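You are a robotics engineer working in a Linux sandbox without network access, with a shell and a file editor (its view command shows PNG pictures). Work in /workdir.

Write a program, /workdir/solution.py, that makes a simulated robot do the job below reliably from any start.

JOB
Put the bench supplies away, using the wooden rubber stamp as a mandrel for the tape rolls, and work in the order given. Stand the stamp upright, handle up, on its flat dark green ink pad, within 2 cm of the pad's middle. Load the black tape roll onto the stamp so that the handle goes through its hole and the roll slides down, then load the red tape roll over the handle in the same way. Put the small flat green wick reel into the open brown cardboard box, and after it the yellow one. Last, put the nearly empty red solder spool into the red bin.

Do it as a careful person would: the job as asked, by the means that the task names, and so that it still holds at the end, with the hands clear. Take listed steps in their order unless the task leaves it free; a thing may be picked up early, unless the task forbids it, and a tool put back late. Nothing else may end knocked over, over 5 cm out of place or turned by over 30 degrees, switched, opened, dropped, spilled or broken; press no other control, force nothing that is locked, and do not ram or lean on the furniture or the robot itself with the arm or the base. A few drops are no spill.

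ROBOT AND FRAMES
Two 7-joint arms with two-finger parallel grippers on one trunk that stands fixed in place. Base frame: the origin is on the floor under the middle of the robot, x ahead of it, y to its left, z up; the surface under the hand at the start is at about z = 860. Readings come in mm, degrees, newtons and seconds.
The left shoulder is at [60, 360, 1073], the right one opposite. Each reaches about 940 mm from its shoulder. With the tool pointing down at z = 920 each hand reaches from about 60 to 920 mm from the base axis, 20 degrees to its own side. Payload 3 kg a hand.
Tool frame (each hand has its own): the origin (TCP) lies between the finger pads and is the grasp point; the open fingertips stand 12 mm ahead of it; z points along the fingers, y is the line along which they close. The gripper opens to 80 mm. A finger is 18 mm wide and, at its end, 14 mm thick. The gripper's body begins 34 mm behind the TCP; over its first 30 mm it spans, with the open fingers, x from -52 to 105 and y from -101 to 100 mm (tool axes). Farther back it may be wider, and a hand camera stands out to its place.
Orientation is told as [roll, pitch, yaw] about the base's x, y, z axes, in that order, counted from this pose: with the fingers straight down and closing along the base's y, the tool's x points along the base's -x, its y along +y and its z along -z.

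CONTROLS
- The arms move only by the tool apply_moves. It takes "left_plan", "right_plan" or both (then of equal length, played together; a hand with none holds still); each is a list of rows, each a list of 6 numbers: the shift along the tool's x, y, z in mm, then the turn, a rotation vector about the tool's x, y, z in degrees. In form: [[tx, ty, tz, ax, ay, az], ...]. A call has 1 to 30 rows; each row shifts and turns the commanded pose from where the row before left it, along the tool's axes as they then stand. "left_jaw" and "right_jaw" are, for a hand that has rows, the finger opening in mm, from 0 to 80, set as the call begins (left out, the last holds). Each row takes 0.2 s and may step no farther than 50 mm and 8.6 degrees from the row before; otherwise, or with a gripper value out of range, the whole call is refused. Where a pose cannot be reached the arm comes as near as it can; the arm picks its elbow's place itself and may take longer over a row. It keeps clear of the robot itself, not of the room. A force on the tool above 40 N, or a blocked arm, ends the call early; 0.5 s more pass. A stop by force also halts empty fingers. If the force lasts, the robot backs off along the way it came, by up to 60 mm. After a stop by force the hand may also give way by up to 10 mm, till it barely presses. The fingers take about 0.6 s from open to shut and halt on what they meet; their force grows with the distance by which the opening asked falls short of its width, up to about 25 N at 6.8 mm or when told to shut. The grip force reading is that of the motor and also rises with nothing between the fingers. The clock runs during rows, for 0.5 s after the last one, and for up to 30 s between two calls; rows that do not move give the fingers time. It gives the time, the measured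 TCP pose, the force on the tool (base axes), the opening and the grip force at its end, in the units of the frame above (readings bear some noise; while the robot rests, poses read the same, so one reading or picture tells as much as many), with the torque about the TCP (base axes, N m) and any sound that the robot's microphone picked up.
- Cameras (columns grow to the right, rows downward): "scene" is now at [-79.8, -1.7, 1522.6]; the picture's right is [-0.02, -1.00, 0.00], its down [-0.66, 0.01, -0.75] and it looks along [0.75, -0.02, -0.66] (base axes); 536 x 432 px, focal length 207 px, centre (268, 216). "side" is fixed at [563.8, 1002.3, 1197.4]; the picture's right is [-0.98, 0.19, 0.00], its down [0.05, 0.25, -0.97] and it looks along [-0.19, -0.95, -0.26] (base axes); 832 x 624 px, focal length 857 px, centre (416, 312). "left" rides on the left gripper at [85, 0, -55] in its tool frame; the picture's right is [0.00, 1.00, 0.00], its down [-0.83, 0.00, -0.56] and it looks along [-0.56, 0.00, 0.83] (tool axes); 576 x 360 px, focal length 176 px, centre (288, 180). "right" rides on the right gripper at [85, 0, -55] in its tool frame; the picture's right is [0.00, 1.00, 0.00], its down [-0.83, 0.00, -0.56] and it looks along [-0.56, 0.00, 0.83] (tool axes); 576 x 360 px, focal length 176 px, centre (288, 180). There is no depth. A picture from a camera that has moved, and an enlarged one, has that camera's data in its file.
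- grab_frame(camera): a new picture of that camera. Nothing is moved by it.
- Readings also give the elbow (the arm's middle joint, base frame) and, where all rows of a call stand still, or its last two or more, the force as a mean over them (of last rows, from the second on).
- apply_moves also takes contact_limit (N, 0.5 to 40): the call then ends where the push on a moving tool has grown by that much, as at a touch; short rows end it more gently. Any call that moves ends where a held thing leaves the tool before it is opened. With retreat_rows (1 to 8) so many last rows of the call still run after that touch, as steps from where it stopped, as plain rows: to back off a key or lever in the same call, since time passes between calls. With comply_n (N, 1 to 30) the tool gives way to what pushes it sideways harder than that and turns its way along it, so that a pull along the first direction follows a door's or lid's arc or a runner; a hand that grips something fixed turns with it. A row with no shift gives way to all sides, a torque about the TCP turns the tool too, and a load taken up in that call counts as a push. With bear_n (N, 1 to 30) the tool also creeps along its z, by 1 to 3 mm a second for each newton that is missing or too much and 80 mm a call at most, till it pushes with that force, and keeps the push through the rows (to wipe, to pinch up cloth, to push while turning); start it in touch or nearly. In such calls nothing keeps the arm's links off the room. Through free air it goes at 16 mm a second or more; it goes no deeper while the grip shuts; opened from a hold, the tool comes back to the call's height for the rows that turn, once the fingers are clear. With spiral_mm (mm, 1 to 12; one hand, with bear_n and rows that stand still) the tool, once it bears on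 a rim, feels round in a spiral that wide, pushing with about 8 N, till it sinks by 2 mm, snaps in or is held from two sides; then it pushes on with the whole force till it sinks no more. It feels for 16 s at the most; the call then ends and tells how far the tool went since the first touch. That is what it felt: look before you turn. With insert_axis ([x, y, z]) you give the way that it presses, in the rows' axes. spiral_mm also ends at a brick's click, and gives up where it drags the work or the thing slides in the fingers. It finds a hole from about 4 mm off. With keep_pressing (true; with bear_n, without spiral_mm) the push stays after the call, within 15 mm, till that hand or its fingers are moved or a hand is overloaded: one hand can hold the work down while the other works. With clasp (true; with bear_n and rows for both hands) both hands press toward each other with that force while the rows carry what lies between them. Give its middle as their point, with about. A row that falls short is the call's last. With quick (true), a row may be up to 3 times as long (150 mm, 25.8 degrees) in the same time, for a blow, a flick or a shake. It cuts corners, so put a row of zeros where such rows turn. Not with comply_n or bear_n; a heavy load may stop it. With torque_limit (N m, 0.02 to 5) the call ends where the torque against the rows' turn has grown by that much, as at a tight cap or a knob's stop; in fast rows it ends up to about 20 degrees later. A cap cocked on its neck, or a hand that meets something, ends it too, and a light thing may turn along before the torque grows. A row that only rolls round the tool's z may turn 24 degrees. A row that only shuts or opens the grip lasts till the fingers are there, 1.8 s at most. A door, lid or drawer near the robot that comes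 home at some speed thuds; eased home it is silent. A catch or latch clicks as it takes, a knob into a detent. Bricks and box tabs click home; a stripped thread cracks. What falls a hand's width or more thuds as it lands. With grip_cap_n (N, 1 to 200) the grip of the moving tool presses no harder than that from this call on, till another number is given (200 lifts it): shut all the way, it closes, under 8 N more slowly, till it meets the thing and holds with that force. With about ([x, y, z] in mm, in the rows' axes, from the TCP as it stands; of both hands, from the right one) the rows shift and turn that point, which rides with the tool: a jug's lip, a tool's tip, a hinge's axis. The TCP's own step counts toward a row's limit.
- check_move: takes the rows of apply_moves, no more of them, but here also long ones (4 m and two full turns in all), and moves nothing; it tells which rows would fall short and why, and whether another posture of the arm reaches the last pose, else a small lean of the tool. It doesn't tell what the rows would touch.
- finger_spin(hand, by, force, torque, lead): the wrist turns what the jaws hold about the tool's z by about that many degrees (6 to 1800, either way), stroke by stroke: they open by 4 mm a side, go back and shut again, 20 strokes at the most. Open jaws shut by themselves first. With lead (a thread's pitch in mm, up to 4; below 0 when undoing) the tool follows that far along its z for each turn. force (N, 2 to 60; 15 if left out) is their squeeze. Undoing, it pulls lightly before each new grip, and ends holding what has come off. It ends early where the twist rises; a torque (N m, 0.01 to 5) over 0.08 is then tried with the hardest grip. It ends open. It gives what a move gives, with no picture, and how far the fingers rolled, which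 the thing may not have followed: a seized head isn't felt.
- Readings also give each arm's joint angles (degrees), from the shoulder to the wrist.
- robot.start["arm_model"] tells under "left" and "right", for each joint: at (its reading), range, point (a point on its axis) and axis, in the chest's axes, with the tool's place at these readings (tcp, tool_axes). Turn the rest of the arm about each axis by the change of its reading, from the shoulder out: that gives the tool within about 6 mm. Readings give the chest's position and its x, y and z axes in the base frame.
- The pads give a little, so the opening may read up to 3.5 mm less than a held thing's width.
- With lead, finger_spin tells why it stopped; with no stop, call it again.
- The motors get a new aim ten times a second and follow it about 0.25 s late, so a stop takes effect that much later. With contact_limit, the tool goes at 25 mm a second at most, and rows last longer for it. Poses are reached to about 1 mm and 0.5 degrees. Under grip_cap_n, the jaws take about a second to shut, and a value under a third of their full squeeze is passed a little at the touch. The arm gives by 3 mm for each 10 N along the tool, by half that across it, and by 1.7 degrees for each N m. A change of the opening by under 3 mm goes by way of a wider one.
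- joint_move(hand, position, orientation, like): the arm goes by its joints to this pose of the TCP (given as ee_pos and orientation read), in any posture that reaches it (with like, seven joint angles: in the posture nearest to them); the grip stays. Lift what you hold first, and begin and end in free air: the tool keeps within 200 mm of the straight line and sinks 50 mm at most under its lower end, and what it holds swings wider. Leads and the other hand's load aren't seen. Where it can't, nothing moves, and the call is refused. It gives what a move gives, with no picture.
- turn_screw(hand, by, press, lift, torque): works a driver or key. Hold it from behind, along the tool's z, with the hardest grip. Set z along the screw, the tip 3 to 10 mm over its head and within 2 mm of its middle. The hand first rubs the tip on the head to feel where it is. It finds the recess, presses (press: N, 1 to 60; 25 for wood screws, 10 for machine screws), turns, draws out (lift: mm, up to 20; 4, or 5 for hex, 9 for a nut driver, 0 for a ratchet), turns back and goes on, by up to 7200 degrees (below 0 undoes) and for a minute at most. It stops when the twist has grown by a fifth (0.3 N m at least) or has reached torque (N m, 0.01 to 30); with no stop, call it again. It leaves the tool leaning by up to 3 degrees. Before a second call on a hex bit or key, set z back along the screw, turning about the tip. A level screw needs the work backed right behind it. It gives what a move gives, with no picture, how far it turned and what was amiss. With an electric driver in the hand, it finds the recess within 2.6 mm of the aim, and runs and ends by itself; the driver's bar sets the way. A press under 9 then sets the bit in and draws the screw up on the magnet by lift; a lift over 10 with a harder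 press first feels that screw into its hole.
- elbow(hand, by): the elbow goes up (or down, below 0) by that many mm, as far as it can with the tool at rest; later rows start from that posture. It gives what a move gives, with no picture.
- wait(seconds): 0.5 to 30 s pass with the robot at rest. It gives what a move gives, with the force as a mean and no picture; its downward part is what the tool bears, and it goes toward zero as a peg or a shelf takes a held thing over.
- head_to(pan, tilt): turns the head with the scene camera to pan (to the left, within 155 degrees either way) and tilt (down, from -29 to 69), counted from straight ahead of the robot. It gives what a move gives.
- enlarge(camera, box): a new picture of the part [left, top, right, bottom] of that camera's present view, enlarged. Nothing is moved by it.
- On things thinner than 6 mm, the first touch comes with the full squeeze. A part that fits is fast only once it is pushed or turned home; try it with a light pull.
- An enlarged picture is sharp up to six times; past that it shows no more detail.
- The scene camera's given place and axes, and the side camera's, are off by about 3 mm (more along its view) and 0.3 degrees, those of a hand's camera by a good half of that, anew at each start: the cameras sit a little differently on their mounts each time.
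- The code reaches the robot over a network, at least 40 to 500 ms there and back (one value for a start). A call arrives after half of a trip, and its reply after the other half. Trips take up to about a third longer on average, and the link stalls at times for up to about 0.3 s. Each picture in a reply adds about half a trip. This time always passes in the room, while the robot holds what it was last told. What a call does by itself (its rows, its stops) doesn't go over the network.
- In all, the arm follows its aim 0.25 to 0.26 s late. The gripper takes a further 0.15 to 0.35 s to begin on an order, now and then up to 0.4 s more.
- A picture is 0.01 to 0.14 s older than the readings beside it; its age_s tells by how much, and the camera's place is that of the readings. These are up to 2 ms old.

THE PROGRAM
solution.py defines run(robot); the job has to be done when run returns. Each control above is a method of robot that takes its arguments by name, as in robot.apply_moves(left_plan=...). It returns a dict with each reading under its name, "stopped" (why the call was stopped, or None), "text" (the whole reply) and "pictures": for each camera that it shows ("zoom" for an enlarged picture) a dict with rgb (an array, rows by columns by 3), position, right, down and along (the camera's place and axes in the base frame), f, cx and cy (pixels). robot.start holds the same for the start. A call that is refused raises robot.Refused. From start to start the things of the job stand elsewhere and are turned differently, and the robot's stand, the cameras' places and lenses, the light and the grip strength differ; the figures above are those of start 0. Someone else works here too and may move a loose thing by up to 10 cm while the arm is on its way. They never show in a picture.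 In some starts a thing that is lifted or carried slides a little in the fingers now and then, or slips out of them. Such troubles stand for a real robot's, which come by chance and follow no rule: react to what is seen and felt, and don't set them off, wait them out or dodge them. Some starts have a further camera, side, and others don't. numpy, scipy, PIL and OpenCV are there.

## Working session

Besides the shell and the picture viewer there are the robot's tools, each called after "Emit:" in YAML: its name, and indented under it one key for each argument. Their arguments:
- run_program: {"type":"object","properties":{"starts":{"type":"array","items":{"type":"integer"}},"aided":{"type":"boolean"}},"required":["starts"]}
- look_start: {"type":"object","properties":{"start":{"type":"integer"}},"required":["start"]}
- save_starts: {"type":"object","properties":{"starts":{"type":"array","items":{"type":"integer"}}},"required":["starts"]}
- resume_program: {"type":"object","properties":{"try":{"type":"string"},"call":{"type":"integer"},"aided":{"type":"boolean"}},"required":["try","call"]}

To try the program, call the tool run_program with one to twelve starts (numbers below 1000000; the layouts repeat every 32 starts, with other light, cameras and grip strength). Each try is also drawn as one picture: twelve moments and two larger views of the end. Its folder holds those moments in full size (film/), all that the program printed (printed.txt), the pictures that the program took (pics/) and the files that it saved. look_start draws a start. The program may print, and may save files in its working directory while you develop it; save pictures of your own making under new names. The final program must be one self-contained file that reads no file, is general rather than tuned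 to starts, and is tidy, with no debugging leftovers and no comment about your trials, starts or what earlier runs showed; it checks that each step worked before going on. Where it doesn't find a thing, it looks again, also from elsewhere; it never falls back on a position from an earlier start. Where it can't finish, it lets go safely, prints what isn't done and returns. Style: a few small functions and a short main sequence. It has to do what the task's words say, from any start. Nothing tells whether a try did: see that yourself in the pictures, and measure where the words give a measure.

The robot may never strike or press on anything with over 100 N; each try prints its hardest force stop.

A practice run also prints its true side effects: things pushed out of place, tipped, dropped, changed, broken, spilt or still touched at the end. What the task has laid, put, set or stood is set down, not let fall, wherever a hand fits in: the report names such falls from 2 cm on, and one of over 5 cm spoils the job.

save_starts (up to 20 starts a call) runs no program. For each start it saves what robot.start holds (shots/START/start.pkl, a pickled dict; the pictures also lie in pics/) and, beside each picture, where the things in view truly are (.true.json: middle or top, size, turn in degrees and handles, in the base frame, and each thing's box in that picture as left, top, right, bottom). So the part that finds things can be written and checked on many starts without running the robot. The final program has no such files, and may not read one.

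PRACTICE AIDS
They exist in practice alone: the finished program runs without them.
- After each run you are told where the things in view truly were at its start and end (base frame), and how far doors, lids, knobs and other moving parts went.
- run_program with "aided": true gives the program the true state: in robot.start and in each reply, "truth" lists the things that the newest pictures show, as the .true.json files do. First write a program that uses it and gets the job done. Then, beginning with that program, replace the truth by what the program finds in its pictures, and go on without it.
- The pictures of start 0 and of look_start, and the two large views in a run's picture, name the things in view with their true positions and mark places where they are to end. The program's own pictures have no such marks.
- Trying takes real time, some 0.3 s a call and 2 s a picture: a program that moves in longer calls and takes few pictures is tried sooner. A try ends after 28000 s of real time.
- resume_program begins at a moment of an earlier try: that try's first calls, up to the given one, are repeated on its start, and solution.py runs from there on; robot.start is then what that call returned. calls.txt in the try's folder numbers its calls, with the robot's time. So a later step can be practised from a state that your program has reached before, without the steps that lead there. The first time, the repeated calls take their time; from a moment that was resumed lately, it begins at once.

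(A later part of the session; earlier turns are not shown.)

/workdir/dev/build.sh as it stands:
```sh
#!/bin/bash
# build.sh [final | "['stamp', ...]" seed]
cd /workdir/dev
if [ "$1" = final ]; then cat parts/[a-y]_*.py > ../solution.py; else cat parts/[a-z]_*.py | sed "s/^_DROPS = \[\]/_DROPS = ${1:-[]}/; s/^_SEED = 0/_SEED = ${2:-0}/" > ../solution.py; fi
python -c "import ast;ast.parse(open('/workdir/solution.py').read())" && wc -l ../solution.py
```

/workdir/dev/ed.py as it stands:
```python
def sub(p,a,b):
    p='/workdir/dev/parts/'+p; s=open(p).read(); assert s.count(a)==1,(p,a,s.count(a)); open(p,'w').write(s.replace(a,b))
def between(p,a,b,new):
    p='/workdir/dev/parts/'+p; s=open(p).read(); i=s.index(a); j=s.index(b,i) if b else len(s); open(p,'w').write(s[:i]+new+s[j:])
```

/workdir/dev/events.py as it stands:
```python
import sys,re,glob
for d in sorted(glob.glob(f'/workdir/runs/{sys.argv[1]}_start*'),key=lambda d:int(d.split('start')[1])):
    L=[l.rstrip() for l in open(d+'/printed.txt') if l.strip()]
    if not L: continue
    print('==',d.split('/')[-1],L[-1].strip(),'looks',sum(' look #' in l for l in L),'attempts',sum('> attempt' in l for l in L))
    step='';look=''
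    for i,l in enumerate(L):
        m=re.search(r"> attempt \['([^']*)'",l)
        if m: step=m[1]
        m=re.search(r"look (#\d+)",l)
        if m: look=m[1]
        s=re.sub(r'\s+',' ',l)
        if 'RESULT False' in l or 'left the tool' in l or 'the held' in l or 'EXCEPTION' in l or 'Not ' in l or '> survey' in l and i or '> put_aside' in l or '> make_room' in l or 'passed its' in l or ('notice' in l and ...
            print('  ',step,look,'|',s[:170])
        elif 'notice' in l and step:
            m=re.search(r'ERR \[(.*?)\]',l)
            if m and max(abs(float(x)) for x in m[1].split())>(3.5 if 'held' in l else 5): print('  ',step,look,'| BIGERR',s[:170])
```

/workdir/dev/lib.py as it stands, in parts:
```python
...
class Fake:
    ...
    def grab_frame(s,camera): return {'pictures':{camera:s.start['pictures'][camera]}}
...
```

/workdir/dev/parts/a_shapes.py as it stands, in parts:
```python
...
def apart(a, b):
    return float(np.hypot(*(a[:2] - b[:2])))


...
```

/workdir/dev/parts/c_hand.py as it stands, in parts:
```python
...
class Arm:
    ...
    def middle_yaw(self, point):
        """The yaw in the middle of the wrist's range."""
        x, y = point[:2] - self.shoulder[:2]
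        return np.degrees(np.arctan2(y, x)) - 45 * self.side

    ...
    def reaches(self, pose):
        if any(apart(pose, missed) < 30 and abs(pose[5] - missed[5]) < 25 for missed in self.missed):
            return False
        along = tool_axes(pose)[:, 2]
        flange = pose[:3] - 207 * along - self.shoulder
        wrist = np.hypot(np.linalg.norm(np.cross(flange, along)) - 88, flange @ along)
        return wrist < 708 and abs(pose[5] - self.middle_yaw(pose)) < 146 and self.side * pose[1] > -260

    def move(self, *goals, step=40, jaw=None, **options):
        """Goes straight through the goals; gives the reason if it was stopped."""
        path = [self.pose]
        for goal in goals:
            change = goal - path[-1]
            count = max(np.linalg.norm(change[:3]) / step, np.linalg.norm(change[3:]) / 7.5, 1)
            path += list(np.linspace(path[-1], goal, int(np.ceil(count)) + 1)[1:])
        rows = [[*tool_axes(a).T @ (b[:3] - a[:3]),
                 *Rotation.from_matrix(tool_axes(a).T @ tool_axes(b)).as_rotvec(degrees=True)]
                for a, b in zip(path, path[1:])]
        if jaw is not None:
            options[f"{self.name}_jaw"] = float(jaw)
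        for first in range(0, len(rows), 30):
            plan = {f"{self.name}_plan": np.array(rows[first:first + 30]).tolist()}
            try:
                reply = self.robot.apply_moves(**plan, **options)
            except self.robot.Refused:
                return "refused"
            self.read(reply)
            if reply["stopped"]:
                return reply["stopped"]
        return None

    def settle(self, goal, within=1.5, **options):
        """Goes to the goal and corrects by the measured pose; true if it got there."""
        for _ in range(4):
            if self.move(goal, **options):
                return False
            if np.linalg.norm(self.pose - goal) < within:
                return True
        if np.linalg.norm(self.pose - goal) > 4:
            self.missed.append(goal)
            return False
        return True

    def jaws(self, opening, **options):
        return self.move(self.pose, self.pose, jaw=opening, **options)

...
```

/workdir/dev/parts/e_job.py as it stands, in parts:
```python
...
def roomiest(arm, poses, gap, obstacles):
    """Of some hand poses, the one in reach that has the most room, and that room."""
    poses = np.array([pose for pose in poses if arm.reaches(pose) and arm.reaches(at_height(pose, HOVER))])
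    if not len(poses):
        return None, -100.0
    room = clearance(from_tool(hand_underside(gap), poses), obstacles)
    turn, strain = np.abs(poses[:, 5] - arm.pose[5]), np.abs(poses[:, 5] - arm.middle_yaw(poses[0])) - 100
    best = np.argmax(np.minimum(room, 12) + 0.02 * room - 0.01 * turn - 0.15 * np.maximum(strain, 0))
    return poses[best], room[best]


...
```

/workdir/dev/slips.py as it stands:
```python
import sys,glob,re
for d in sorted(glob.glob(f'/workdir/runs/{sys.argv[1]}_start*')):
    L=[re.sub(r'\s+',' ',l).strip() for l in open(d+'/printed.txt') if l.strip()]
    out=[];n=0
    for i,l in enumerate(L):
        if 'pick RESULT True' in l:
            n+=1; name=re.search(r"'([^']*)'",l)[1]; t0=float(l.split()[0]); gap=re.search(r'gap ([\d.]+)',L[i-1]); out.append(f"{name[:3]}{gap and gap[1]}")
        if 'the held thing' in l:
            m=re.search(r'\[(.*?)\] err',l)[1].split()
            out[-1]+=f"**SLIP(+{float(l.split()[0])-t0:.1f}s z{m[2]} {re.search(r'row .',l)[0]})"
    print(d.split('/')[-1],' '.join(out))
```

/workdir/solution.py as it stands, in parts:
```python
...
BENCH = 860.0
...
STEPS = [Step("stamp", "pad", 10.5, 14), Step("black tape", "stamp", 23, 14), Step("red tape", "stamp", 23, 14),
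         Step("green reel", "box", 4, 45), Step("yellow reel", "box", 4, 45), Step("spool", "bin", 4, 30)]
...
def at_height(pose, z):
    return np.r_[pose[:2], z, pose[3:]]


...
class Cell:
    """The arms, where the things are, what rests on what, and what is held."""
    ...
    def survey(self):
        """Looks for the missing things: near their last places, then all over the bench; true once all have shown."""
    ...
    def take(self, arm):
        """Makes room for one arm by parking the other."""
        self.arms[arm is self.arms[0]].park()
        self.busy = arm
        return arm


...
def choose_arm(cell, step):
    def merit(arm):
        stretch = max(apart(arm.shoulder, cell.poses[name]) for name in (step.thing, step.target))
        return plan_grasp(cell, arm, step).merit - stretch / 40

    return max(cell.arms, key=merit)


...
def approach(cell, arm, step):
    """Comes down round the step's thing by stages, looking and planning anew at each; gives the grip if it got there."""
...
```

```bash
cd /workdir/dev; python - <<'EOF'
from ed import *
sub('c_hand.py','''        if any(apart(pose, missed) < 30 and abs(pose[5] - missed[5]) < 25 for missed in self.missed):
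            return False
''','')
between('c_hand.py','    def settle(','    def jaws(','''    def settle(self, goal, within=1.5, **options):
        """Goes to the goal and corrects by the measured pose; true if it got there."""
        for tolerance in (within, within, within, 4):
            if self.move(goal, **options):
                break
            if np.linalg.norm(self.pose - goal) < tolerance:
                return True
        self.missed.append(goal)
        return False

''')
sub('c_hand.py','''    def move(self,''','''    def awkwardness(self, pose):
        """Grows with the turn to a pose, near the ends of the wrist's range, and where the arm failed before."""
        strain = max(abs(pose[5] - self.middle_yaw(pose)) - 100, 0)
        failures = sum(apart(pose, missed) < 30 and abs(pose[5] - missed[5]) < 25 for missed in self.missed)
        return 0.01 * abs(pose[5] - self.pose[5]) + 0.15 * strain + 15 * failures

    def move(self,''')
between('e_job.py','    turn, strain =','    return poses[best]','''    best = np.argmax(np.minimum(room, 12) + 0.02 * room + 60 * (room > 1.5) - [arm.awkwardness(pose) for pose in poses])
''')
EOF
./build.sh
```

```text
1043 ../solution.py
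```

Emit:
run_program:
  starts: [11,14]
  aided: true

```text
start 11: the program ran to its end; ended at 209 s after 146 calls; force stops 0; side effects: none; picture: runs/014_start11/film.png
truly, at the start (base frame, mm): rubber stamp middle [476.0, 27.0, 890.0], turned 119.0 degrees; ink pad middle [661.0, 121.0, 865.0], turned 154.0 degrees; insulating tape middle [640.0, 260.0, 869.0], turned -110.0 degrees; insulating tape middle [477.0, 147.0, 869.0], turned 91.0 degrees; desoldering wick reel middle [694.0, 15.0, 864.0], turned 21.0 degrees; shipping box middle [644.0, -225.0, 880.0], turned -50.0 degrees; desoldering wick reel middle [557.0, -51.0, 864.0], turned -96.0 degrees; nearly empty solder spool middle [603.0, -366.0, 881.0], turned 96.0 degrees; reject bin middle [530.0, -469.0, 877.0], turned 89.0 degrees; belt switch middle [775.0, -345.0, 924.0], turned to 50.0 degrees (shut 0.0, open 100.0); hold-down bar middle [808.0, 191.0, 944.0], slid to -0.1 (shut 0.0, open 14.0); stopper switch middle [775.0, -400.0, 924.0], turned to 0.0 degrees (shut 0.0, open 90.0); clamp switch middle [775.0, -455.0, 924.0], turned to 0.0 degrees (shut 0.0, open 90.0); reset button middle [775.0, -510.0, 917.0], slid to -0.0 (shut 0.0, open 4.0); solar panel middle [872.0, 193.0, 918.0], turned -90.0 degrees; soldering pallet middle [872.0, 193.0, 914.0], turned -90.0 degrees
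truly, at the end (base frame, mm): rubber stamp middle [661.0, 121.0, 900.0], turned 119.0 degrees; ink pad middle [661.0, 121.0, 865.0], turned 154.0 degrees; insulating tape middle [660.0, 122.0, 893.0], turned -97.0 degrees; insulating tape middle [663.0, 121.0, 912.0], turned 90.0 degrees; desoldering wick reel middle [643.0, -225.0, 868.0], turned 66.0 degrees; shipping box middle [644.0, -225.0, 880.0], turned -50.0 degrees; desoldering wick reel middle [644.0, -225.0, 877.0], turned -70.0 degrees; nearly empty solder spool middle [531.0, -470.0, 885.0], turned 106.0 degrees; reject bin middle [530.0, -469.0, 877.0], turned 89.0 degrees; clamp switch middle [775.0, -455.0, 924.0], turned to 0.0 degrees (shut 0.0, open 90.0); reset button middle [775.0, -510.0, 917.0], slid to -0.0 (shut 0.0, open 4.0); stopper switch middle [775.0, -400.0, 924.0], turned to 0.0 degrees (shut 0.0, open 90.0); main switch middle [775.0, -565.0, 923.0], turned to 90.0 degrees (shut 0.0, open 90.0); emergency stop button middle [775.0, -630.0, 939.0], slid to 0.0 (shut 0.0, open 8.0); belt switch middle [775.0, -345.0, 924.0], turned to 50.0 degrees (shut 0.0, open 100.0)
truly, parts that move: belt switch turns from 0 (shut) to 100 (open) degrees: 50 at the start, 50 to 50 on the way, 50 at the end; hold-down bar slides from 0 (shut) to 14 (open) mm: -0.1 at the start, -0.1 to -0.1 on the way, -0.1 at the end; stopper switch turns from 0 (shut) to 90 (open) degrees: 0 at the start, 0 to 0 on the way, 0 at the end; clamp switch turns from 0 (shut) to 90 (open) degrees: 0 at the start, 0 to 0 on the way, 0 at the end; reset button slides from 0 (shut) to 4 (open) mm: -0 at the start, -0 to -0 on the way, -0 at the end; main switch turns from 0 (shut) to 90 (open) degrees: 90 at the start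, 90 to 90 on the way, 90 at the end; emergency stop button slides from 0 (shut) to 8 (open) mm: 0 at the start, 0 to 0 on the way, 0 at the end; dross drawer slides from 0 (shut) to 42 (open) mm: 0 at the start, 0 to 0 on the way, 0 at the end

start 14: the program ran to its end; ended at 266 s after 145 calls; force stops 0; side effects: none; picture: runs/014_start14/film.png
truly, at the start (base frame, mm): rubber stamp middle [644.0, 26.0, 890.0], turned -64.0 degrees; ink pad middle [570.0, 58.0, 865.0], turned 148.0 degrees; insulating tape middle [609.0, 219.0, 869.0], turned 69.0 degrees; insulating tape middle [501.0, 409.0, 869.0], turned -108.0 degrees; desoldering wick reel middle [494.0, -129.0, 864.0], turned 47.0 degrees; shipping box middle [590.0, -379.0, 880.0], turned 50.0 degrees; desoldering wick reel middle [529.0, -245.0, 864.0], turned -166.0 degrees; nearly empty solder spool middle [450.0, -341.0, 881.0], turned 171.0 degrees; reject bin middle [430.0, -479.0, 877.0], turned -161.0 degrees; hold-down bar middle [758.0, 191.0, 944.0], slid to -0.1 (shut 0.0, open 14.0); solar panel middle [822.0, 193.0, 918.0], turned -90.0 degrees; soldering pallet middle [822.0, 193.0, 914.0], turned -90.0 degrees; belt switch middle [725.0, -345.0, 924.0], turned to 50.0 degrees (shut 0.0, open 100.0); stopper switch middle [725.0, -400.0, 924.0], turned to 0.0 degrees (shut 0.0, open 90.0); clamp switch middle [725.0, -455.0, 924.0], turned to 0.0 degrees (shut 0.0, open 90.0)
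truly, at the end (base frame, mm): rubber stamp middle [569.0, 59.0, 900.0], turned -67.0 degrees; ink pad middle [570.0, 58.0, 865.0], turned 148.0 degrees; insulating tape middle [567.0, 59.0, 893.0], turned 69.0 degrees; insulating tape middle [571.0, 59.0, 912.0], turned -108.0 degrees; desoldering wick reel middle [591.0, -379.0, 868.0], turned 44.0 degrees; shipping box middle [590.0, -379.0, 880.0], turned 50.0 degrees; desoldering wick reel middle [592.0, -380.0, 877.0], turned -173.0 degrees; nearly empty solder spool middle [429.0, -479.0, 885.0], turned 166.0 degrees; reject bin middle [430.0, -479.0, 877.0], turned -161.0 degrees; clamp switch middle [725.0, -455.0, 924.0], turned to 0.0 degrees (shut 0.0, open 90.0); reset button middle [725.0, -510.0, 917.0], slid to -0.0 (shut 0.0, open 4.0); stopper switch middle [725.0, -400.0, 924.0], turned to 0.0 degrees (shut 0.0, open 90.0); main switch middle [725.0, -565.0, 923.0], turned to 90.0 degrees (shut 0.0, open 90.0); emergency stop button middle [725.0, -630.0, 939.0], slid to 0.0 (shut 0.0, open 8.0); belt switch middle [725.0, -345.0, 924.0], turned to 50.0 degrees (shut 0.0, open 100.0)
truly, parts that move: hold-down bar slides from 0 (shut) to 14 (open) mm: -0.1 at the start, -0.1 to -0.1 on the way, -0.1 at the end; belt switch turns from 0 (shut) to 100 (open) degrees: 50 at the start, 50 to 50 on the way, 50 at the end; stopper switch turns from 0 (shut) to 90 (open) degrees: 0 at the start, 0 to 0 on the way, 0 at the end; clamp switch turns from 0 (shut) to 90 (open) degrees: 0 at the start, 0 to 0 on the way, 0 at the end; reset button slides from 0 (shut) to 4 (open) mm: -0 at the start, -0 to -0 on the way, -0 at the end; main switch turns from 0 (shut) to 90 (open) degrees: 90 at the start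, 90 to 90 on the way, 90 at the end; emergency stop button slides from 0 (shut) to 8 (open) mm: 0 at the start, 0 to 0 on the way, 0 at the end; dross drawer slides from 0 (shut) to 42 (open) mm: 0 at the start, 0 to 0 on the way, 0 at the end
```

```bash
cd /workdir/dev; python events.py 014; python slips.py 014
```

```text
== 014_start11 209.3  END cpu 36 looks 38 attempts 6
== 014_start14 265.8  END cpu 39 looks 43 attempts 6
   spool #38 | BIGERR  237.0 notice (aside) bin ERR [ 1.6 -5.2 0.5] tilt 0/0
014_start11 sta11.2 bla60.2 red60.6 gre44.5 yel45.0 spo60.6
014_start14 sta11.3 bla59.7 red59.4 gre44.2 yel44.2 spo60.0
```

```bash
cd /workdir/dev; ./build.sh "['black tape','black tape','red tape','red tape']" 1; grep -n "^_DROPS\|^_SEED" ../solution.py
```

```text
1043 ../solution.py
939:_DROPS = ['black tape','black tape','red tape','red tape']   # DROPS
940:_SEED = 1     # SEED
```

Emit:
run_program:
  starts: [15,16,17,18]
  aided: true

```text
start 15: the program ran to its end; ended at 269 s after 99 calls; force stops 0; side effects: insulating tape tipped; insulating tape on the floor; insulating tape was dropped, not set down; picture: runs/015_start15/film.png
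truly, at the start (base frame, mm): rubber stamp middle [696.0, -58.0, 890.0], turned 138.0 degrees; ink pad middle [667.0, 315.0, 865.0], turned -115.0 degrees; insulating tape middle [640.0, 412.0, 869.0], turned 164.0 degrees; insulating tape middle [566.0, 219.0, 869.0], turned 125.0 degrees; desoldering wick reel middle [625.0, 84.0, 864.0], turned 78.0 degrees; shipping box middle [584.0, -198.0, 880.0], turned -174.0 degrees; desoldering wick reel middle [576.0, -101.0, 864.0], turned -32.0 degrees; nearly empty solder spool middle [707.0, -337.0, 881.0], turned -86.0 degrees; reject bin middle [633.0, -553.0, 877.0], turned -119.0 degrees; hold-down bar middle [858.0, 191.0, 944.0], slid to -0.1 (shut 0.0, open 14.0); solar panel middle [922.0, 193.0, 918.0], turned -90.0 degrees; soldering pallet middle [922.0, 193.0, 914.0], turned -90.0 degrees; belt switch middle [825.0, -345.0, 924.0], turned to 50.0 degrees (shut 0.0, open 100.0)
truly, at the end (base frame, mm): rubber stamp middle [665.0, 315.0, 900.0], turned 139.0 degrees; ink pad middle [667.0, 314.0, 865.0], turned -115.0 degrees; insulating tape middle [424.0, 252.0, 9.0], turned -43.0 degrees; insulating tape middle [566.0, 219.0, 869.0], turned 125.0 degrees; desoldering wick reel middle [625.0, 84.0, 864.0], turned 78.0 degrees; shipping box middle [584.0, -198.0, 880.0], turned -174.0 degrees; desoldering wick reel middle [576.0, -101.0, 864.0], turned -32.0 degrees; nearly empty solder spool middle [707.0, -337.0, 881.0], turned -86.0 degrees; reject bin middle [633.0, -553.0, 877.0], turned -119.0 degrees
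truly, parts that move: hold-down bar slides from 0 (shut) to 14 (open) mm: -0.1 at the start, -0.1 to -0.1 on the way, -0.1 at the end; belt switch turns from 0 (shut) to 100 (open) degrees: 50 at the start, 50 to 50 on the way, 50 at the end; stopper switch turns from 0 (shut) to 90 (open) degrees: 0 at the start, 0 to 0 on the way, 0 at the end; clamp switch turns from 0 (shut) to 90 (open) degrees: 0 at the start, 0 to 0 on the way, 0 at the end; reset button slides from 0 (shut) to 4 (open) mm: -0 at the start, -0 to -0 on the way, -0 at the end; main switch turns from 0 (shut) to 90 (open) degrees: 90 at the start, 90 to 90 on the way, 90 at the end; dross drawer slides from 0 (shut) to 42 (open) mm: 0 at the start, 0 to 0 on the way, 0 at the end; rear brass brush turns from 0 (shut) to 360 (open) degrees: 0 at the start, 0 to 0 on the way, 0 at the end

start 16: the program ran to its end; ended at 346 s after 173 calls; force stops 0; side effects: stamp tipped; insulating tape tipped; picture: runs/015_start16/film.png
truly, at the start (base frame, mm): rubber stamp middle [504.0, -177.0, 890.0], turned -128.0 degrees; ink pad middle [595.0, 299.0, 865.0], turned 77.0 degrees; insulating tape middle [747.0, 306.0, 869.0], turned 174.0 degrees; insulating tape middle [709.0, 45.0, 869.0], turned -138.0 degrees; desoldering wick reel middle [585.0, 22.0, 864.0], turned 158.0 degrees; shipping box middle [750.0, -248.0, 880.0], turned -82.0 degrees; desoldering wick reel middle [623.0, 148.0, 864.0], turned -103.0 degrees; nearly empty solder spool middle [549.0, -261.0, 881.0], turned 17.0 degrees; reject bin middle [624.0, -579.0, 877.0], turned -22.0 degrees; hold-down bar middle [858.0, 191.0, 944.0], slid to -0.1 (shut 0.0, open 14.0); belt switch middle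 [825.0, -345.0, 924.0], turned to 50.0 degrees (shut 0.0, open 100.0); stopper switch middle [825.0, -400.0, 924.0], turned to 0.0 degrees (shut 0.0, open 90.0); clamp switch middle [825.0, -455.0, 924.0], turned to 0.0 degrees (shut 0.0, open 90.0); stopper rod middle [871.0, 256.0, 917.0], slid to -0.0 (shut 0.0, open 28.0); reset button middle [825.0, -510.0, 917.0], slid to -0.0 (shut 0.0, open 4.0); solar panel middle [922.0, 193.0, 918.0], turned -90.0 degrees
truly, at the end (base frame, mm): rubber stamp middle [709.0, 276.0, 871.0], turned -155.0 degrees; ink pad middle [595.0, 299.0, 865.0], turned 77.0 degrees; insulating tape middle [537.0, 211.0, 869.0], turned 155.0 degrees; insulating tape middle [709.0, 45.0, 869.0], turned -138.0 degrees; desoldering wick reel middle [585.0, 22.0, 864.0], turned 158.0 degrees; shipping box middle [750.0, -248.0, 880.0], turned -82.0 degrees; desoldering wick reel middle [623.0, 148.0, 864.0], turned -103.0 degrees; nearly empty solder spool middle [549.0, -261.0, 881.0], turned 17.0 degrees; reject bin middle [624.0, -579.0, 877.0], turned -22.0 degrees
truly, parts that move: hold-down bar slides from 0 (shut) to 14 (open) mm: -0.1 at the start, -0.1 to -0.1 on the way, -0.1 at the end; belt switch turns from 0 (shut) to 100 (open) degrees: 50 at the start, 50 to 50 on the way, 50 at the end; stopper switch turns from 0 (shut) to 90 (open) degrees: 0 at the start, 0 to 0 on the way, 0 at the end; clamp switch turns from 0 (shut) to 90 (open) degrees: 0 at the start, 0 to 0 on the way, 0 at the end; stopper rod slides from 0 (shut) to 28 (open) mm: -0 at the start, -0 to -0 on the way, -0 at the end; reset button slides from 0 (shut) to 4 (open) mm: -0 at the start, -0 to -0 on the way, -0 at the end; main switch turns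 from 0 (shut) to 90 (open) degrees: 90 at the start, 90 to 90 on the way, 90 at the end; front brass brush turns from 0 (shut) to 360 (open) degrees: 0 at the start, 0 to 0 on the way, 0 at the end

start 17: the program ran to its end; ended at 409 s after 210 calls; force stops 0; side effects: insulating tape tipped; picture: runs/015_start17/film.png
truly, at the start (base frame, mm): rubber stamp middle [507.0, 235.0, 890.0], turned -84.0 degrees; ink pad middle [642.0, 200.0, 865.0], turned 173.0 degrees; insulating tape middle [703.0, 420.0, 869.0], turned -107.0 degrees; insulating tape middle [547.0, -7.0, 869.0], turned 79.0 degrees; desoldering wick reel middle [742.0, -136.0, 864.0], turned -6.0 degrees; shipping box middle [750.0, -303.0, 880.0], turned 104.0 degrees; desoldering wick reel middle [573.0, -155.0, 864.0], turned 5.0 degrees; nearly empty solder spool middle [646.0, -25.0, 881.0], turned 26.0 degrees; reject bin middle [690.0, -472.0, 877.0], turned 139.0 degrees; belt switch middle [825.0, -395.0, 924.0], turned to 50.0 degrees (shut 0.0, open 100.0); stopper switch middle [825.0, -450.0, 924.0], turned to 0.0 degrees (shut 0.0, open 90.0)
truly, at the end (base frame, mm): rubber stamp middle [642.0, 200.0, 900.0], turned -83.0 degrees; ink pad middle [642.0, 200.0, 865.0], turned 173.0 degrees; insulating tape middle [640.0, 200.0, 893.0], turned -106.0 degrees; insulating tape middle [644.0, 199.0, 912.0], turned 23.0 degrees; desoldering wick reel middle [749.0, -303.0, 868.0], turned 9.0 degrees; shipping box middle [750.0, -303.0, 880.0], turned 104.0 degrees; desoldering wick reel middle [752.0, -303.0, 877.0], turned -20.0 degrees; nearly empty solder spool middle [692.0, -472.0, 885.0], turned 54.0 degrees; reject bin middle [690.0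, -472.0, 877.0], turned 139.0 degrees
truly, parts that move: belt switch turns from 0 (shut) to 100 (open) degrees: 50 at the start, 50 to 50 on the way, 50 at the end; stopper switch turns from 0 (shut) to 90 (open) degrees: 0 at the start, 0 to 0 on the way, 0 at the end; clamp switch turns from 0 (shut) to 90 (open) degrees: 0 at the start, 0 to 0 on the way, 0 at the end; reset button slides from 0 (shut) to 4 (open) mm: -0 at the start, -0 to -0 on the way, -0 at the end; hold-down bar slides from 0 (shut) to 14 (open) mm: -0.1 at the start, -0.1 to -0.1 on the way, -0.1 at the end; spares cupboard door turns from 0 (shut) to 110 (open) degrees: 0 at the start, 0 to 0 on the way, 0 at the end; stopper rod slides from 0 (shut) to 28 (open) mm: -0 at the start, -0 to -0 on the way, -0 at the end; rear brass brush turns from 0 (shut) to 360 (open) degrees: 0 at the start, 0 to 0 on the way, 0 at the end

start 18: the program ran to its end; ended at 474 s after 200 calls; force stops 0; side effects: insulating tape tipped; picture: runs/015_start18/film.png
truly, at the start (base frame, mm): rubber stamp middle [511.0, 336.0, 890.0], turned 125.0 degrees; ink pad middle [686.0, 211.0, 865.0], turned -2.0 degrees; insulating tape middle [644.0, 313.0, 869.0], turned 109.0 degrees; insulating tape middle [494.0, 77.0, 869.0], turned 144.0 degrees; desoldering wick reel middle [693.0, -45.0, 864.0], turned -157.0 degrees; shipping box middle [626.0, 102.0, 880.0], turned 92.0 degrees; desoldering wick reel middle [472.0, -12.0, 864.0], turned -141.0 degrees; nearly empty solder spool middle [546.0, -121.0, 881.0], turned -94.0 degrees; reject bin middle [593.0, -321.0, 877.0], turned -142.0 degrees; belt switch middle [775.0, -295.0, 924.0], turned to 50.0 degrees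 (shut 0.0, open 100.0); stopper switch middle [775.0, -350.0, 924.0], turned to 0.0 degrees (shut 0.0, open 90.0); clamp switch middle [775.0, -405.0, 924.0], turned to 0.0 degrees (shut 0.0, open 90.0); hold-down bar middle [808.0, 241.0, 944.0], slid to -0.1 (shut 0.0, open 14.0); reset button middle [775.0, -460.0, 917.0], slid to -0.0 (shut 0.0, open 4.0)
truly, at the end (base frame, mm): rubber stamp middle [683.0, 213.0, 900.0], turned 169.0 degrees; ink pad middle [686.0, 211.0, 865.0], turned -2.0 degrees; insulating tape middle [743.0, -30.0, 890.0], turned 29.0 degrees; insulating tape middle [494.0, 77.0, 869.0], turned 144.0 degrees; desoldering wick reel middle [693.0, -45.0, 864.0], turned -157.0 degrees; shipping box middle [626.0, 102.0, 880.0], turned 92.0 degrees; desoldering wick reel middle [472.0, -12.0, 864.0], turned -141.0 degrees; nearly empty solder spool middle [546.0, -121.0, 881.0], turned -94.0 degrees; reject bin middle [593.0, -321.0, 877.0], turned -142.0 degrees; main switch middle [775.0, -515.0, 923.0], turned to 90.0 degrees (shut 0.0, open 90.0); emergency stop button middle [775.0, -580.0, 939.0], slid to 0.0 (shut 0.0, open 8.0); reset button middle [775.0, -460.0, 917.0], slid to -0.0 (shut 0.0, open 4.0); clamp switch middle [775.0, -405.0, 924.0], turned to 0.0 degrees (shut 0.0, open 90.0); stopper switch middle [775.0, -350.0, 924.0], turned to 0.0 degrees (shut 0.0, open 90.0)
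truly, parts that move: belt switch turns from 0 (shut) to 100 (open) degrees: 50 at the start, 50 to 50 on the way, 50 at the end; stopper switch turns from 0 (shut) to 90 (open) degrees: 0 at the start, 0 to 0 on the way, 0 at the end; clamp switch turns from 0 (shut) to 90 (open) degrees: 0 at the start, 0 to 0 on the way, 0 at the end; hold-down bar slides from 0 (shut) to 14 (open) mm: -0.1 at the start, -0.1 to -0.1 on the way, -0.1 at the end; reset button slides from 0 (shut) to 4 (open) mm: -0 at the start, -0 to -0 on the way, -0 at the end; main switch turns from 0 (shut) to 90 (open) degrees: 90 at the start, 90 to 90 on the way, 90 at the end; emergency stop button slides from 0 (shut) to 8 (open) mm: 0 at the start, 0 to 0 on the way, 0 at the end; dross drawer slides from 0 (shut) to 42 (open) mm: 0 at the start, 0 to 0 on the way, 0 at the end
```

```bash
cd /workdir/dev; python events.py 015 | grep -v "deliver RESULT\|> put_aside\|> survey\|lose NOTE" | cut -c1-180
```

```text
== 015_start15 269.2  END cpu 119 looks 31 attempts 3
   stamp #4 | BIGERR  27.5 notice (aside) green reel ERR [0.8 6.1 0.5] tilt 0/0
   black tape #10 | BIGERR  59.3 notice black tape True q 0.95 [592.8 437. 869.5 0. 0. 0. ] ERR [ 5.8 -4. -0.5] tilt 0/0
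   black tape #13 |  79.0 NOTE forced drop of black tape at [623. 413. 960. 0. 0. 55.]
   black tape #14 | BIGERR  84.0 notice black tape True q 0.86 [621.3 412.2 875.6 2.8 -11.5 7.4] ERR [-0.7 0.2 6.6] tilt 12/0
   black tape #17 |  106.3 NOTE forced drop of black tape at [672. 344. 961. 0. -0. -28.]
   black tape #18 |  111.0 notice black tape False q 0.00 [672.5 344.1 869.5 0. -0. 28.8] ERR [106.5 125.1 0.5] tilt 0/0
   black tape #19 |  126.5 notice black tape False q 0.00 [672.5 344.1 869.5 0. -0. 28.8] ERR [106.5 125.1 0.5] tilt 0/0
   black tape #20 |  138.7 notice black tape False q 0.00 [672.5 344.1 869.5 0. -0. 28.8] ERR [106.5 125.1 0.5] tilt 0/0
   black tape #21 |  154.3 notice black tape False q 0.00 [672.5 344.1 869.5 0. -0. 28.8] ERR [106.5 125.1 0.5] tilt 0/0
   black tape #22 |  163.4 notice black tape False q 0.08 [672.5 344.1 869.5 0. -0. 28.8] ERR [106.5 125.1 0.5] tilt 0/0
   black tape #23 |  178.5 notice black tape False q 0.00 [672.5 344.1 869.5 0. -0. 28.8] ERR [106.5 125.1 0.5] tilt 0/0
   black tape #24 |  188.2 notice black tape False q 0.00 [672.5 344.1 869.5 0. -0. 28.8] ERR [106.5 125.1 0.5] tilt 0/0
   black tape #25 |  206.2 notice black tape False q 0.00 [672.5 344.1 869.5 0. -0. 28.8] ERR [106.5 125.1 0.5] tilt 0/0
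   black tape #26 |  215.6 notice black tape False q 0.00 [672.5 344.1 869.5 0. -0. 28.8] ERR [106.5 125.1 0.5] tilt 0/0
   black tape #27 |  226.7 notice black tape False q 0.00 [672.5 344.1 869.5 0. -0. 28.8] ERR [106.5 125.1 0.5] tilt 0/0
   black tape #28 |  234.7 notice black tape False q 0.00 [672.5 344.1 869.5 0. -0. 28.8] ERR [106.5 125.1 0.5] tilt 0/0
   black tape #29 |  249.2 notice black tape False q 0.00 [672.5 344.1 869.5 0. -0. 28.8] ERR [106.5 125.1 0.5] tilt 0/0
   black tape #30 |  259.1 notice black tape False q 0.00 [672.5 344.1 869.5 0. -0. 28.8] ERR [106.5 125.1 0.5] tilt 0/0
   black tape #30 |  259.1 survey RESULT False
   black tape #30 | Not found: black tape
   black tape #30 | Not done: black tape to stamp
   black tape #30 | Not done: red tape to stamp
   black tape #30 | Not done: green reel to box
   black tape #30 | Not done: yellow reel to box
   black tape #30 | Not done: spool to bin
== 015_start16 345.6  END cpu 117 looks 65 attempts 22
   black tape #13 |  81.3 NOTE forced drop of black tape at [ 589. 280. 982. 0. 20. -154.]
   black tape #17 |  109.1 NOTE forced drop of black tape at [597. 257. 962. -0. -0. 13.]
   black tape #19 | BIGERR  118.8 notice black tape True q 0.86 [593.9 248.8 869.5 0. 0. 26.4] ERR [ 1.9 -4.2 -6.5] tilt 0/167
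   black tape #20 | BIGERR  118.8 notice black tape True q 0.86 [593.6 248.9 869.5 0. 0. 34.2] ERR [ 1.6 -4.1 -6.5] tilt 0/167
   black tape #21 |  125.5 pick RESULT False ['black tape']
   black tape #23 | BIGERR  132.4 notice black tape True q 0.80 [592.5 245.7 869.5 0. 0. 63.1] ERR [-0.5 -7.3 -6.5] tilt 0/167
   black tape #24 | BIGERR  132.4 notice black tape True q 0.80 [592.4 245.6 869.5 0. 0. 59.7] ERR [-0.6 -7.4 -6.5] tilt 0/167
   black tape #27 |  143.9 notice stamp False q 0.52 [595.2 299.7 900.5 0. -0. 52.3] ERR [-31.8 7.7 24.5] tilt 0/100
   black tape #28 | BIGERR  160.3 notice stamp True q 0.00 [623.1 293. 884.7 70.4 70.1 36.3] ERR [-3.9 1. 8.7] tilt 83/100
   stamp #29 | BIGERR  165.2 notice stamp True q 0.84 [626.7 292.8 881.1 32.2 87.6 0.3] ERR [-0.3 0.8 5.1] tilt 88/100
   stamp #32 | BIGERR  173.6 notice stamp True q 0.00 [625.2 292.9 881.7 78.9 82.4 48.4] ERR [-1.8 0.9 5.7] tilt 89/100
   stamp #33 | BIGERR  193.3 notice stamp True q 0.85 [705.6 276.3 881. 83.7 34.7 22.4] ERR [-3.4 0.3 10. ] tilt 85/85
   stamp #34 | BIGERR  198.9 notice stamp True q 0.83 [707.3 278. 883.1 34.2 83.2 -29.1] ERR [-1.7 2. 12.1] tilt 84/85
   stamp #34 |  198.9 pick RESULT False ['stamp']
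   stamp #34 |  198.9 > make_room ['stamp']
   stamp #35 | BIGERR  203.2 notice stamp True q 0.89 [707.1 276.2 876.8 86.6 20.7 25.5] ERR [-1.9 0.2 5.8] tilt 87/85
   stamp #36 | BIGERR  208.9 notice stamp True q 0.90 [708.4 277.2 876.3 88.2 21.5 25.3] ERR [-0.6 1.2 5.3] tilt 88/85
   stamp #36 |  208.9 pick RESULT False ['stamp']
   stamp #36 |  208.9 > make_room ['stamp']
   stamp #38 |  217.9 pick RESULT False ['stamp']
   stamp #38 |  217.9 > make_room ['stamp']
   stamp #40 |  227.0 pick RESULT False ['stamp']
   stamp #40 |  227.0 > make_room ['stamp']
   stamp #42 |  236.9 pick RESULT False ['stamp']
   stamp #42 |  236.9 > make_room ['stamp']
   stamp #44 |  246.5 pick RESULT False ['stamp']
   stamp #44 |  246.5 > make_room ['stamp']
   stamp #46 |  256.1 pick RESULT False ['stamp']
   stamp #46 |  256.1 > make_room ['stamp']
   stamp #48 |  266.1 pick RESULT False ['stamp']
   stamp #48 |  266.1 > make_room ['stamp']
   stamp #50 |  276.2 pick RESULT False ['stamp']
   stamp #50 |  276.2 > make_room ['stamp']
   stamp #52 |  286.1 pick RESULT False ['stamp']
   stamp #52 |  286.1 > make_room ['stamp']
   stamp #54 |  295.9 pick RESULT False ['stamp']
   stamp #54 |  295.9 > make_room ['stamp']
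   stamp #56 |  304.5 pick RESULT False ['stamp']
   stamp #56 |  304.5 > make_room ['stamp']
   stamp #58 |  314.1 pick RESULT False ['stamp']
   stamp #58 |  314.1 > make_room ['stamp']
   stamp #60 |  323.6 pick RESULT False ['stamp']
   stamp #60 |  323.6 > make_room ['stamp']
   stamp #62 |  332.7 pick RESULT False ['stamp']
   stamp #62 |  332.7 > make_room ['stamp']
   stamp #64 |  341.5 pick RESULT False ['stamp']
   stamp #64 |  341.5 > make_room ['stamp']
   stamp #64 | Not found: stamp
   stamp #64 | Not done: stamp to pad
   stamp #64 | Not done: black tape to stamp
   stamp #64 | Not done: red tape to stamp
   stamp #64 | Not done: green reel to box
   stamp #64 | Not done: yellow reel to box
   stamp #64 | Not done: spool to bin
== 015_start17 408.6  END cpu 78 looks 61 attempts 11
   black tape #11 |  78.2 NOTE forced drop of black tape at [703. 410. 962. -0. -10. 16.]
   black tape #12 | BIGERR  82.9 notice black tape True q 0.85 [701.4 410.1 875.2 2.5 -10.6 15.2] ERR [-0.6 0.1 6.2] tilt 11/0
   black tape #15 |  115.5 NOTE forced drop of black tape at [699. 327. 963. 0. -10. 4.]
   red tape #25 |  182.3 NOTE forced drop of red tape at [674. 182. 962. -0. -0. 7.]
   red tape #29 |  215.4 NOTE forced drop of red tape at [702. 190. 962. 0. -20. 4.]
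   red tape #33 |  240.2 move l [716.3 187.9 962.5 0.1 0.3 20.3] err [-0.2 -1.1 0.8 -0.1 -0.1 0.1] gap 0.0 F [-0.2, 0.1, 0.2] {'step': 15} STOP stopped in row 6 (left hand): the he
   red tape #40 | BIGERR  280.3 notice (aside) stamp ERR [ 5.1 -1.7 0.5] tilt 0/0
== 015_start18 473.8  END cpu 232 looks 56 attempts 22
   black tape #13 | BIGERR  75.0 notice (aside) pad ERR [ 1.1 -7.8 0.2] tilt 0/0
   black tape #13 |  80.8 move l [644.9 312.8 980.5 0.1 -10. -37.4] err [-1.4 -0.2 1.1 -0.2 0.1 0.1] gap 0.4 F [0.4, -0.6, 0.4] {'step': 15} STOP stopped in row 7 (left hand): the 
   black tape #16 | BIGERR  95.5 notice (aside) pad ERR [ 2. -5.7 0.2] tilt 0/0
   black tape #17 | BIGERR  101.0 notice (aside) pad ERR [ 3.2 -7.9 0.2] tilt 0/0
   black tape #17 |  112.8 NOTE forced drop of black tape at [733. 221. 978. -0. -10. -0.]
   black tape #19 |  129.9 notice black tape False q 0.00 [741.6 -26.5 892.2 108.5 53.4 42.7] ERR [-1.4 3.5 2.2] tilt 79/90
   black tape #19 |  129.9 pick RESULT False ['black tape']
   black tape #21 |  150.5 notice black tape False q 0.00 [742.2 -29. 891.3 93.2 6.4 29.5] ERR [-0.8 1. 1.3] tilt 87/90
   black tape #21 |  150.5 pick RESULT False ['black tape']
   black tape #23 |  170.3 notice black tape False q 0.00 [742.7 -30. 891.1 90.8 -3.6 28.7] ERR [-0.3 0. 1.1] tilt 89/90
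   black tape #23 |  170.3 pick RESULT False ['black tape']
   black tape #25 |  190.0 notice black tape False q 0.00 [ 742.3 -30.3 890.9 90. 18.1 -151.2] ERR [-0.7 -0.3 0.9] tilt 90/90
   black tape #25 |  190.0 pick RESULT False ['black tape']
   black tape #27 |  209.5 notice black tape False q 0.00 [742.9 -30. 891. 90.2 -23.8 28.9] ERR [-0.1 0. 1. ] tilt 90/90
   black tape #27 |  209.5 pick RESULT False ['black tape']
   black tape #29 |  226.5 notice black tape False q 0.00 [742.6 -30.3 890.9 90.2 -17.7 28.8] ERR [-0.4 -0.3 0.9] tilt 90/90
   black tape #29 |  226.5 pick RESULT False ['black tape']
   black tape #31 |  245.4 notice black tape False q 0.00 [742.6 -30. 890.9 90.2 6.9 29. ] ERR [-0.4 -0. 0.9] tilt 90/90
   black tape #31 |  245.4 pick RESULT False ['black tape']
   black tape #33 |  263.6 notice black tape False q 0.00 [742.3 -30.3 891. 90.2 9.5 28.7] ERR [-0.7 -0.3 1. ] tilt 90/90
   black tape #33 |  263.6 pick RESULT False ['black tape']
   black tape #35 |  282.4 notice black tape False q 0.00 [742.3 -30. 891. 90.4 -28.5 28.6] ERR [-0.7 -0. 1. ] tilt 90/90
   black tape #35 |  282.4 pick RESULT False ['black tape']
   black tape #37 |  301.8 notice black tape False q 0.00 [742.5 -30.2 890.9 90.2 -20.7 28.5] ERR [-0.5 -0.2 0.9] tilt 90/90
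   black tape #37 |  301.8 pick RESULT False ['black tape']
   black tape #39 |  318.6 notice black tape False q 0.00 [ 742.2 -30.3 891. 89.7 38. -151.2] ERR [-0.8 -0.3 1. ] tilt 90/90
   black tape #39 |  318.6 pick RESULT False ['black tape']
   black tape #41 |  337.7 notice black tape False q 0.00 [742.7 -30.3 891. 90.2 -23. 28.6] ERR [-0.3 -0.3 1. ] tilt 90/90
   black tape #41 |  337.7 pick RESULT False ['black tape']
   black tape #43 |  356.3 notice black tape False q 0.00 [742.8 -30.1 890.9 90.2 -18.5 28.8] ERR [-0.2 -0.1 0.9] tilt 90/90
   black tape #43 |  356.3 pick RESULT False ['black tape']
   black tape #45 |  375.8 notice black tape False q 0.00 [ 742.2 -30.4 891. 89.5 -9.6 -151.1] ERR [-0.8 -0.4 1. ] tilt 89/90
   black tape #45 |  375.8 pick RESULT False ['black tape']
   black tape #47 |  394.4 notice black tape False q 0.00 [742.1 -30.3 891. 90.1 -26.4 28.6] ERR [-0.9 -0.3 1. ] tilt 90/90
   black tape #47 |  394.4 pick RESULT False ['black tape']
   black tape #49 |  412.4 notice black tape False q 0.00 [742.5 -30. 891. 90.4 -28. 29.1] ERR [-0.5 0. 1. ] tilt 90/90
   black tape #49 |  412.4 pick RESULT False ['black tape']
   black tape #51 |  431.0 notice black tape False q 0.00 [742.6 -30.4 890.9 90.4 -33.2 28.8] ERR [-0.4 -0.4 0.9] tilt 90/90
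   black tape #51 |  431.0 pick RESULT False ['black tape']
   black tape #54 |  450.9 pick RESULT False ['black tape']
   black tape #54 |  450.9 > make_room ['black tape']
   black tape #55 |  467.3 pick RESULT False ['black tape']
   black tape #55 |  467.3 > make_room ['black tape']
   black tape #55 | Not found: black tape
   black tape #55 | Not done: black tape to stamp
   black tape #55 | Not done: red tape to stamp
   black tape #55 | Not done: green reel to box
   black tape #55 | Not done: yellow reel to box
   black tape #55 | Not done: spool to bin
```

```bash
cd /workdir/dev; cat > exp.py <<'EOF'

def run(robot):
    np.set_printoptions(linewidth=200, suppress=True)
    FULL = {'spool': 'nearly empty solder spool', 'red tape': 'insulating tape', 'black tape': 'insulating tape', 'green reel': 'desoldering wick reel'}
    cell = Cell(robot)
    cell.survey()
    def truth(arm, name):
        r = robot.grab_frame(camera=arm.name)
        t = min([t for t in r["truth"] if t["name"] == FULL[name]], key=lambda t: apart(np.array(t["centre"]), arm.pose))
        return np.array(t["centre"], float), t.get("tilt", 0), t["yaw"]
    step = STEPS[1]; name = step.thing
    arm = cell.take(choose_arm(cell, step))
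    while approach(cell, arm, step) is None: pass
    g = arm.pose.copy(); home = g.copy(); out = {c: [] for c in CONF}
    for i in range(N):
        force, height, speed = c = CONF[i % len(CONF)]
        g[2] = BENCH + height; g[5] = home[5] + (i * 7) % 23
        arm.move(g, step=15)
        arm.jaws(0, grip_cap_n=force); gap = arm.gap
        up = at_height(g, g[2] + 80); back = np.r_[home[:2], up[2:]]
        stop = arm.move(up, up + [0, 45, 0, 0, 0, 0], back, at_height(back, g[2] + 2), step=speed)
        out[c].append(f"{gap:.1f}" + (f"(LOST {stop[11:18]} {(arm.pose - g)[:3].round()})" if stop else ""))
        g[:2] = home[:2]
        if stop:
            arm.move(at_height(arm.pose, 960), jaw=80); p, t, _ = truth(arm, name); g[:2] = p[:2]
            out[c][-1] += f"t{t}"
            if 3 < t < 177 or p[2] > 872: print("gave up", p, t); break
            arm.settle(at_height(g, 920))
        else:
            arm.jaws(80)
            if i % 6 == 5: g[:2] = truth(arm, name)[0][:2]
    for c in CONF: print(c, "lost", sum("LOST" in o for o in out[c]), "of", len(out[c]), *out[c])
    print("\n" * 3000)
CONF = [(200, 17, 20), (10, 17, 20), (200, 17, 7), (200, 14, 20)]
N = 112
EOF
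cat parts/[a-y]_*.py exp.py > ../solution.py
```

```text
(no output)
```

Emit:
run_program:
  starts: [12,14]
  aided: true

```text
start 12: the program ran to its end; ended at 1177 s after 535 calls; force stops 0; side effects: none; picture: runs/016_start12/film.png
truly, at the start (base frame, mm): rubber stamp middle [403.0, -125.0, 890.0], turned 90.0 degrees; ink pad middle [635.0, 75.0, 865.0], turned 21.0 degrees; insulating tape middle [434.0, 297.0, 869.0], turned 63.0 degrees; insulating tape middle [433.0, 175.0, 869.0], turned -74.0 degrees; desoldering wick reel middle [503.0, 48.0, 864.0], turned -55.0 degrees; shipping box middle [634.0, -184.0, 880.0], turned -154.0 degrees; desoldering wick reel middle [411.0, 42.0, 864.0], turned -121.0 degrees; nearly empty solder spool middle [473.0, -158.0, 881.0], turned -65.0 degrees; reject bin middle [490.0, -405.0, 877.0], turned -173.0 degrees; belt switch middle [725.0, -345.0, 924.0], turned to 50.0 degrees (shut 0.0, open 100.0); hold-down bar middle [758.0, 191.0, 944.0], slid to -0.1 (shut 0.0, open 14.0); stopper switch middle [725.0, -400.0, 924.0], turned to 0.0 degrees (shut 0.0, open 90.0); clamp switch middle [725.0, -455.0, 924.0], turned to 0.0 degrees (shut 0.0, open 90.0); solar panel middle [822.0, 193.0, 918.0], turned -90.0 degrees; soldering pallet middle [822.0, 193.0, 914.0], turned -90.0 degrees; reset button middle [725.0, -510.0, 917.0], slid to -0.0 (shut 0.0, open 4.0)
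truly, at the end (base frame, mm): rubber stamp middle [403.0, -125.0, 890.0], turned 90.0 degrees; ink pad middle [635.0, 75.0, 865.0], turned 21.0 degrees; insulating tape middle [434.0, 297.0, 869.0], turned 106.0 degrees; insulating tape middle [433.0, 175.0, 869.0], turned -74.0 degrees; desoldering wick reel middle [503.0, 48.0, 864.0], turned -55.0 degrees; shipping box middle [634.0, -184.0, 880.0], turned -154.0 degrees; desoldering wick reel middle [411.0, 42.0, 864.0], turned -121.0 degrees; nearly empty solder spool middle [473.0, -158.0, 881.0], turned -65.0 degrees; reject bin middle [490.0, -405.0, 877.0], turned -173.0 degrees; hold-down bar middle [758.0, 191.0, 944.0], slid to -0.1 (shut 0.0, open 14.0); clamp switch middle [725.0, -455.0, 924.0], turned to 0.0 degrees (shut 0.0, open 90.0); reset button middle [725.0, -510.0, 917.0], slid to -0.0 (shut 0.0, open 4.0); stopper switch middle [725.0, -400.0, 924.0], turned to 0.0 degrees (shut 0.0, open 90.0); main switch middle [725.0, -565.0, 923.0], turned to 90.0 degrees (shut 0.0, open 90.0); emergency stop button middle [725.0, -630.0, 939.0], slid to 0.0 (shut 0.0, open 8.0); soldering pallet middle [822.0, 193.0, 914.0], turned -90.0 degrees
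truly, parts that move: belt switch turns from 0 (shut) to 100 (open) degrees: 50 at the start, 50 to 50 on the way, 50 at the end; hold-down bar slides from 0 (shut) to 14 (open) mm: -0.1 at the start, -0.1 to -0.1 on the way, -0.1 at the end; stopper switch turns from 0 (shut) to 90 (open) degrees: 0 at the start, 0 to 0 on the way, 0 at the end; clamp switch turns from 0 (shut) to 90 (open) degrees: 0 at the start, 0 to 0 on the way, 0 at the end; reset button slides from 0 (shut) to 4 (open) mm: -0 at the start, -0 to -0 on the way, -0 at the end; main switch turns from 0 (shut) to 90 (open) degrees: 90 at the start, 90 to 90 on the way, 90 at the end; emergency stop button slides from 0 (shut) to 8 (open) mm: 0 at the start, 0 to 0 on the way, 0 at the end

start 14: the program ran to its end; ended at 1254 s after 542 calls; force stops 3, the hardest at 40 N; side effects: none; picture: runs/016_start14/film.png
truly, at the start (base frame, mm): rubber stamp middle [644.0, 26.0, 890.0], turned -64.0 degrees; ink pad middle [570.0, 58.0, 865.0], turned 148.0 degrees; insulating tape middle [609.0, 219.0, 869.0], turned 69.0 degrees; insulating tape middle [501.0, 409.0, 869.0], turned -108.0 degrees; desoldering wick reel middle [494.0, -129.0, 864.0], turned 47.0 degrees; shipping box middle [590.0, -379.0, 880.0], turned 50.0 degrees; desoldering wick reel middle [529.0, -245.0, 864.0], turned -166.0 degrees; nearly empty solder spool middle [450.0, -341.0, 881.0], turned 171.0 degrees; reject bin middle [430.0, -479.0, 877.0], turned -161.0 degrees; hold-down bar middle [758.0, 191.0, 944.0], slid to -0.1 (shut 0.0, open 14.0); solar panel middle [822.0, 193.0, 918.0], turned -90.0 degrees; soldering pallet middle [822.0, 193.0, 914.0], turned -90.0 degrees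; belt switch middle [725.0, -345.0, 924.0], turned to 50.0 degrees (shut 0.0, open 100.0); stopper switch middle [725.0, -400.0, 924.0], turned to 0.0 degrees (shut 0.0, open 90.0); clamp switch middle [725.0, -455.0, 924.0], turned to 0.0 degrees (shut 0.0, open 90.0)
truly, at the end (base frame, mm): rubber stamp middle [644.0, 26.0, 890.0], turned -64.0 degrees; ink pad middle [570.0, 58.0, 865.0], turned 148.0 degrees; insulating tape middle [612.0, 218.0, 869.0], turned 64.0 degrees; insulating tape middle [501.0, 409.0, 869.0], turned -108.0 degrees; desoldering wick reel middle [494.0, -129.0, 864.0], turned 47.0 degrees; shipping box middle [590.0, -379.0, 880.0], turned 50.0 degrees; desoldering wick reel middle [529.0, -245.0, 864.0], turned -166.0 degrees; nearly empty solder spool middle [450.0, -341.0, 881.0], turned 171.0 degrees; reject bin middle [430.0, -479.0, 877.0], turned -161.0 degrees; hold-down bar middle [758.0, 191.0, 944.0], slid to -0.1 (shut 0.0, open 14.0); soldering pallet middle [822.0, 193.0, 914.0], turned -90.0 degrees; solar panel middle [822.0, 193.0, 918.0], turned -90.0 degrees; clamp switch middle [725.0, -455.0, 924.0], turned to 0.0 degrees (shut 0.0, open 90.0); reset button middle [725.0, -510.0, 917.0], slid to -0.0 (shut 0.0, open 4.0); stopper switch middle [725.0, -400.0, 924.0], turned to 0.0 degrees (shut 0.0, open 90.0); main switch middle [725.0, -565.0, 923.0], turned to 90.0 degrees (shut 0.0, open 90.0)
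truly, parts that move: hold-down bar slides from 0 (shut) to 14 (open) mm: -0.1 at the start, -0.1 to -0.1 on the way, -0.1 at the end; belt switch turns from 0 (shut) to 100 (open) degrees: 50 at the start, 50 to 50 on the way, 50 at the end; stopper switch turns from 0 (shut) to 90 (open) degrees: 0 at the start, 0 to 0 on the way, 0 at the end; clamp switch turns from 0 (shut) to 90 (open) degrees: 0 at the start, 0 to 0 on the way, 0 at the end; reset button slides from 0 (shut) to 4 (open) mm: -0 at the start, -0 to -0 on the way, -0 at the end; main switch turns from 0 (shut) to 90 (open) degrees: 90 at the start, 90 to 90 on the way, 90 at the end; emergency stop button slides from 0 (shut) to 8 (open) mm: 0 at the start, 0 to 0 on the way, 0 at the end
```

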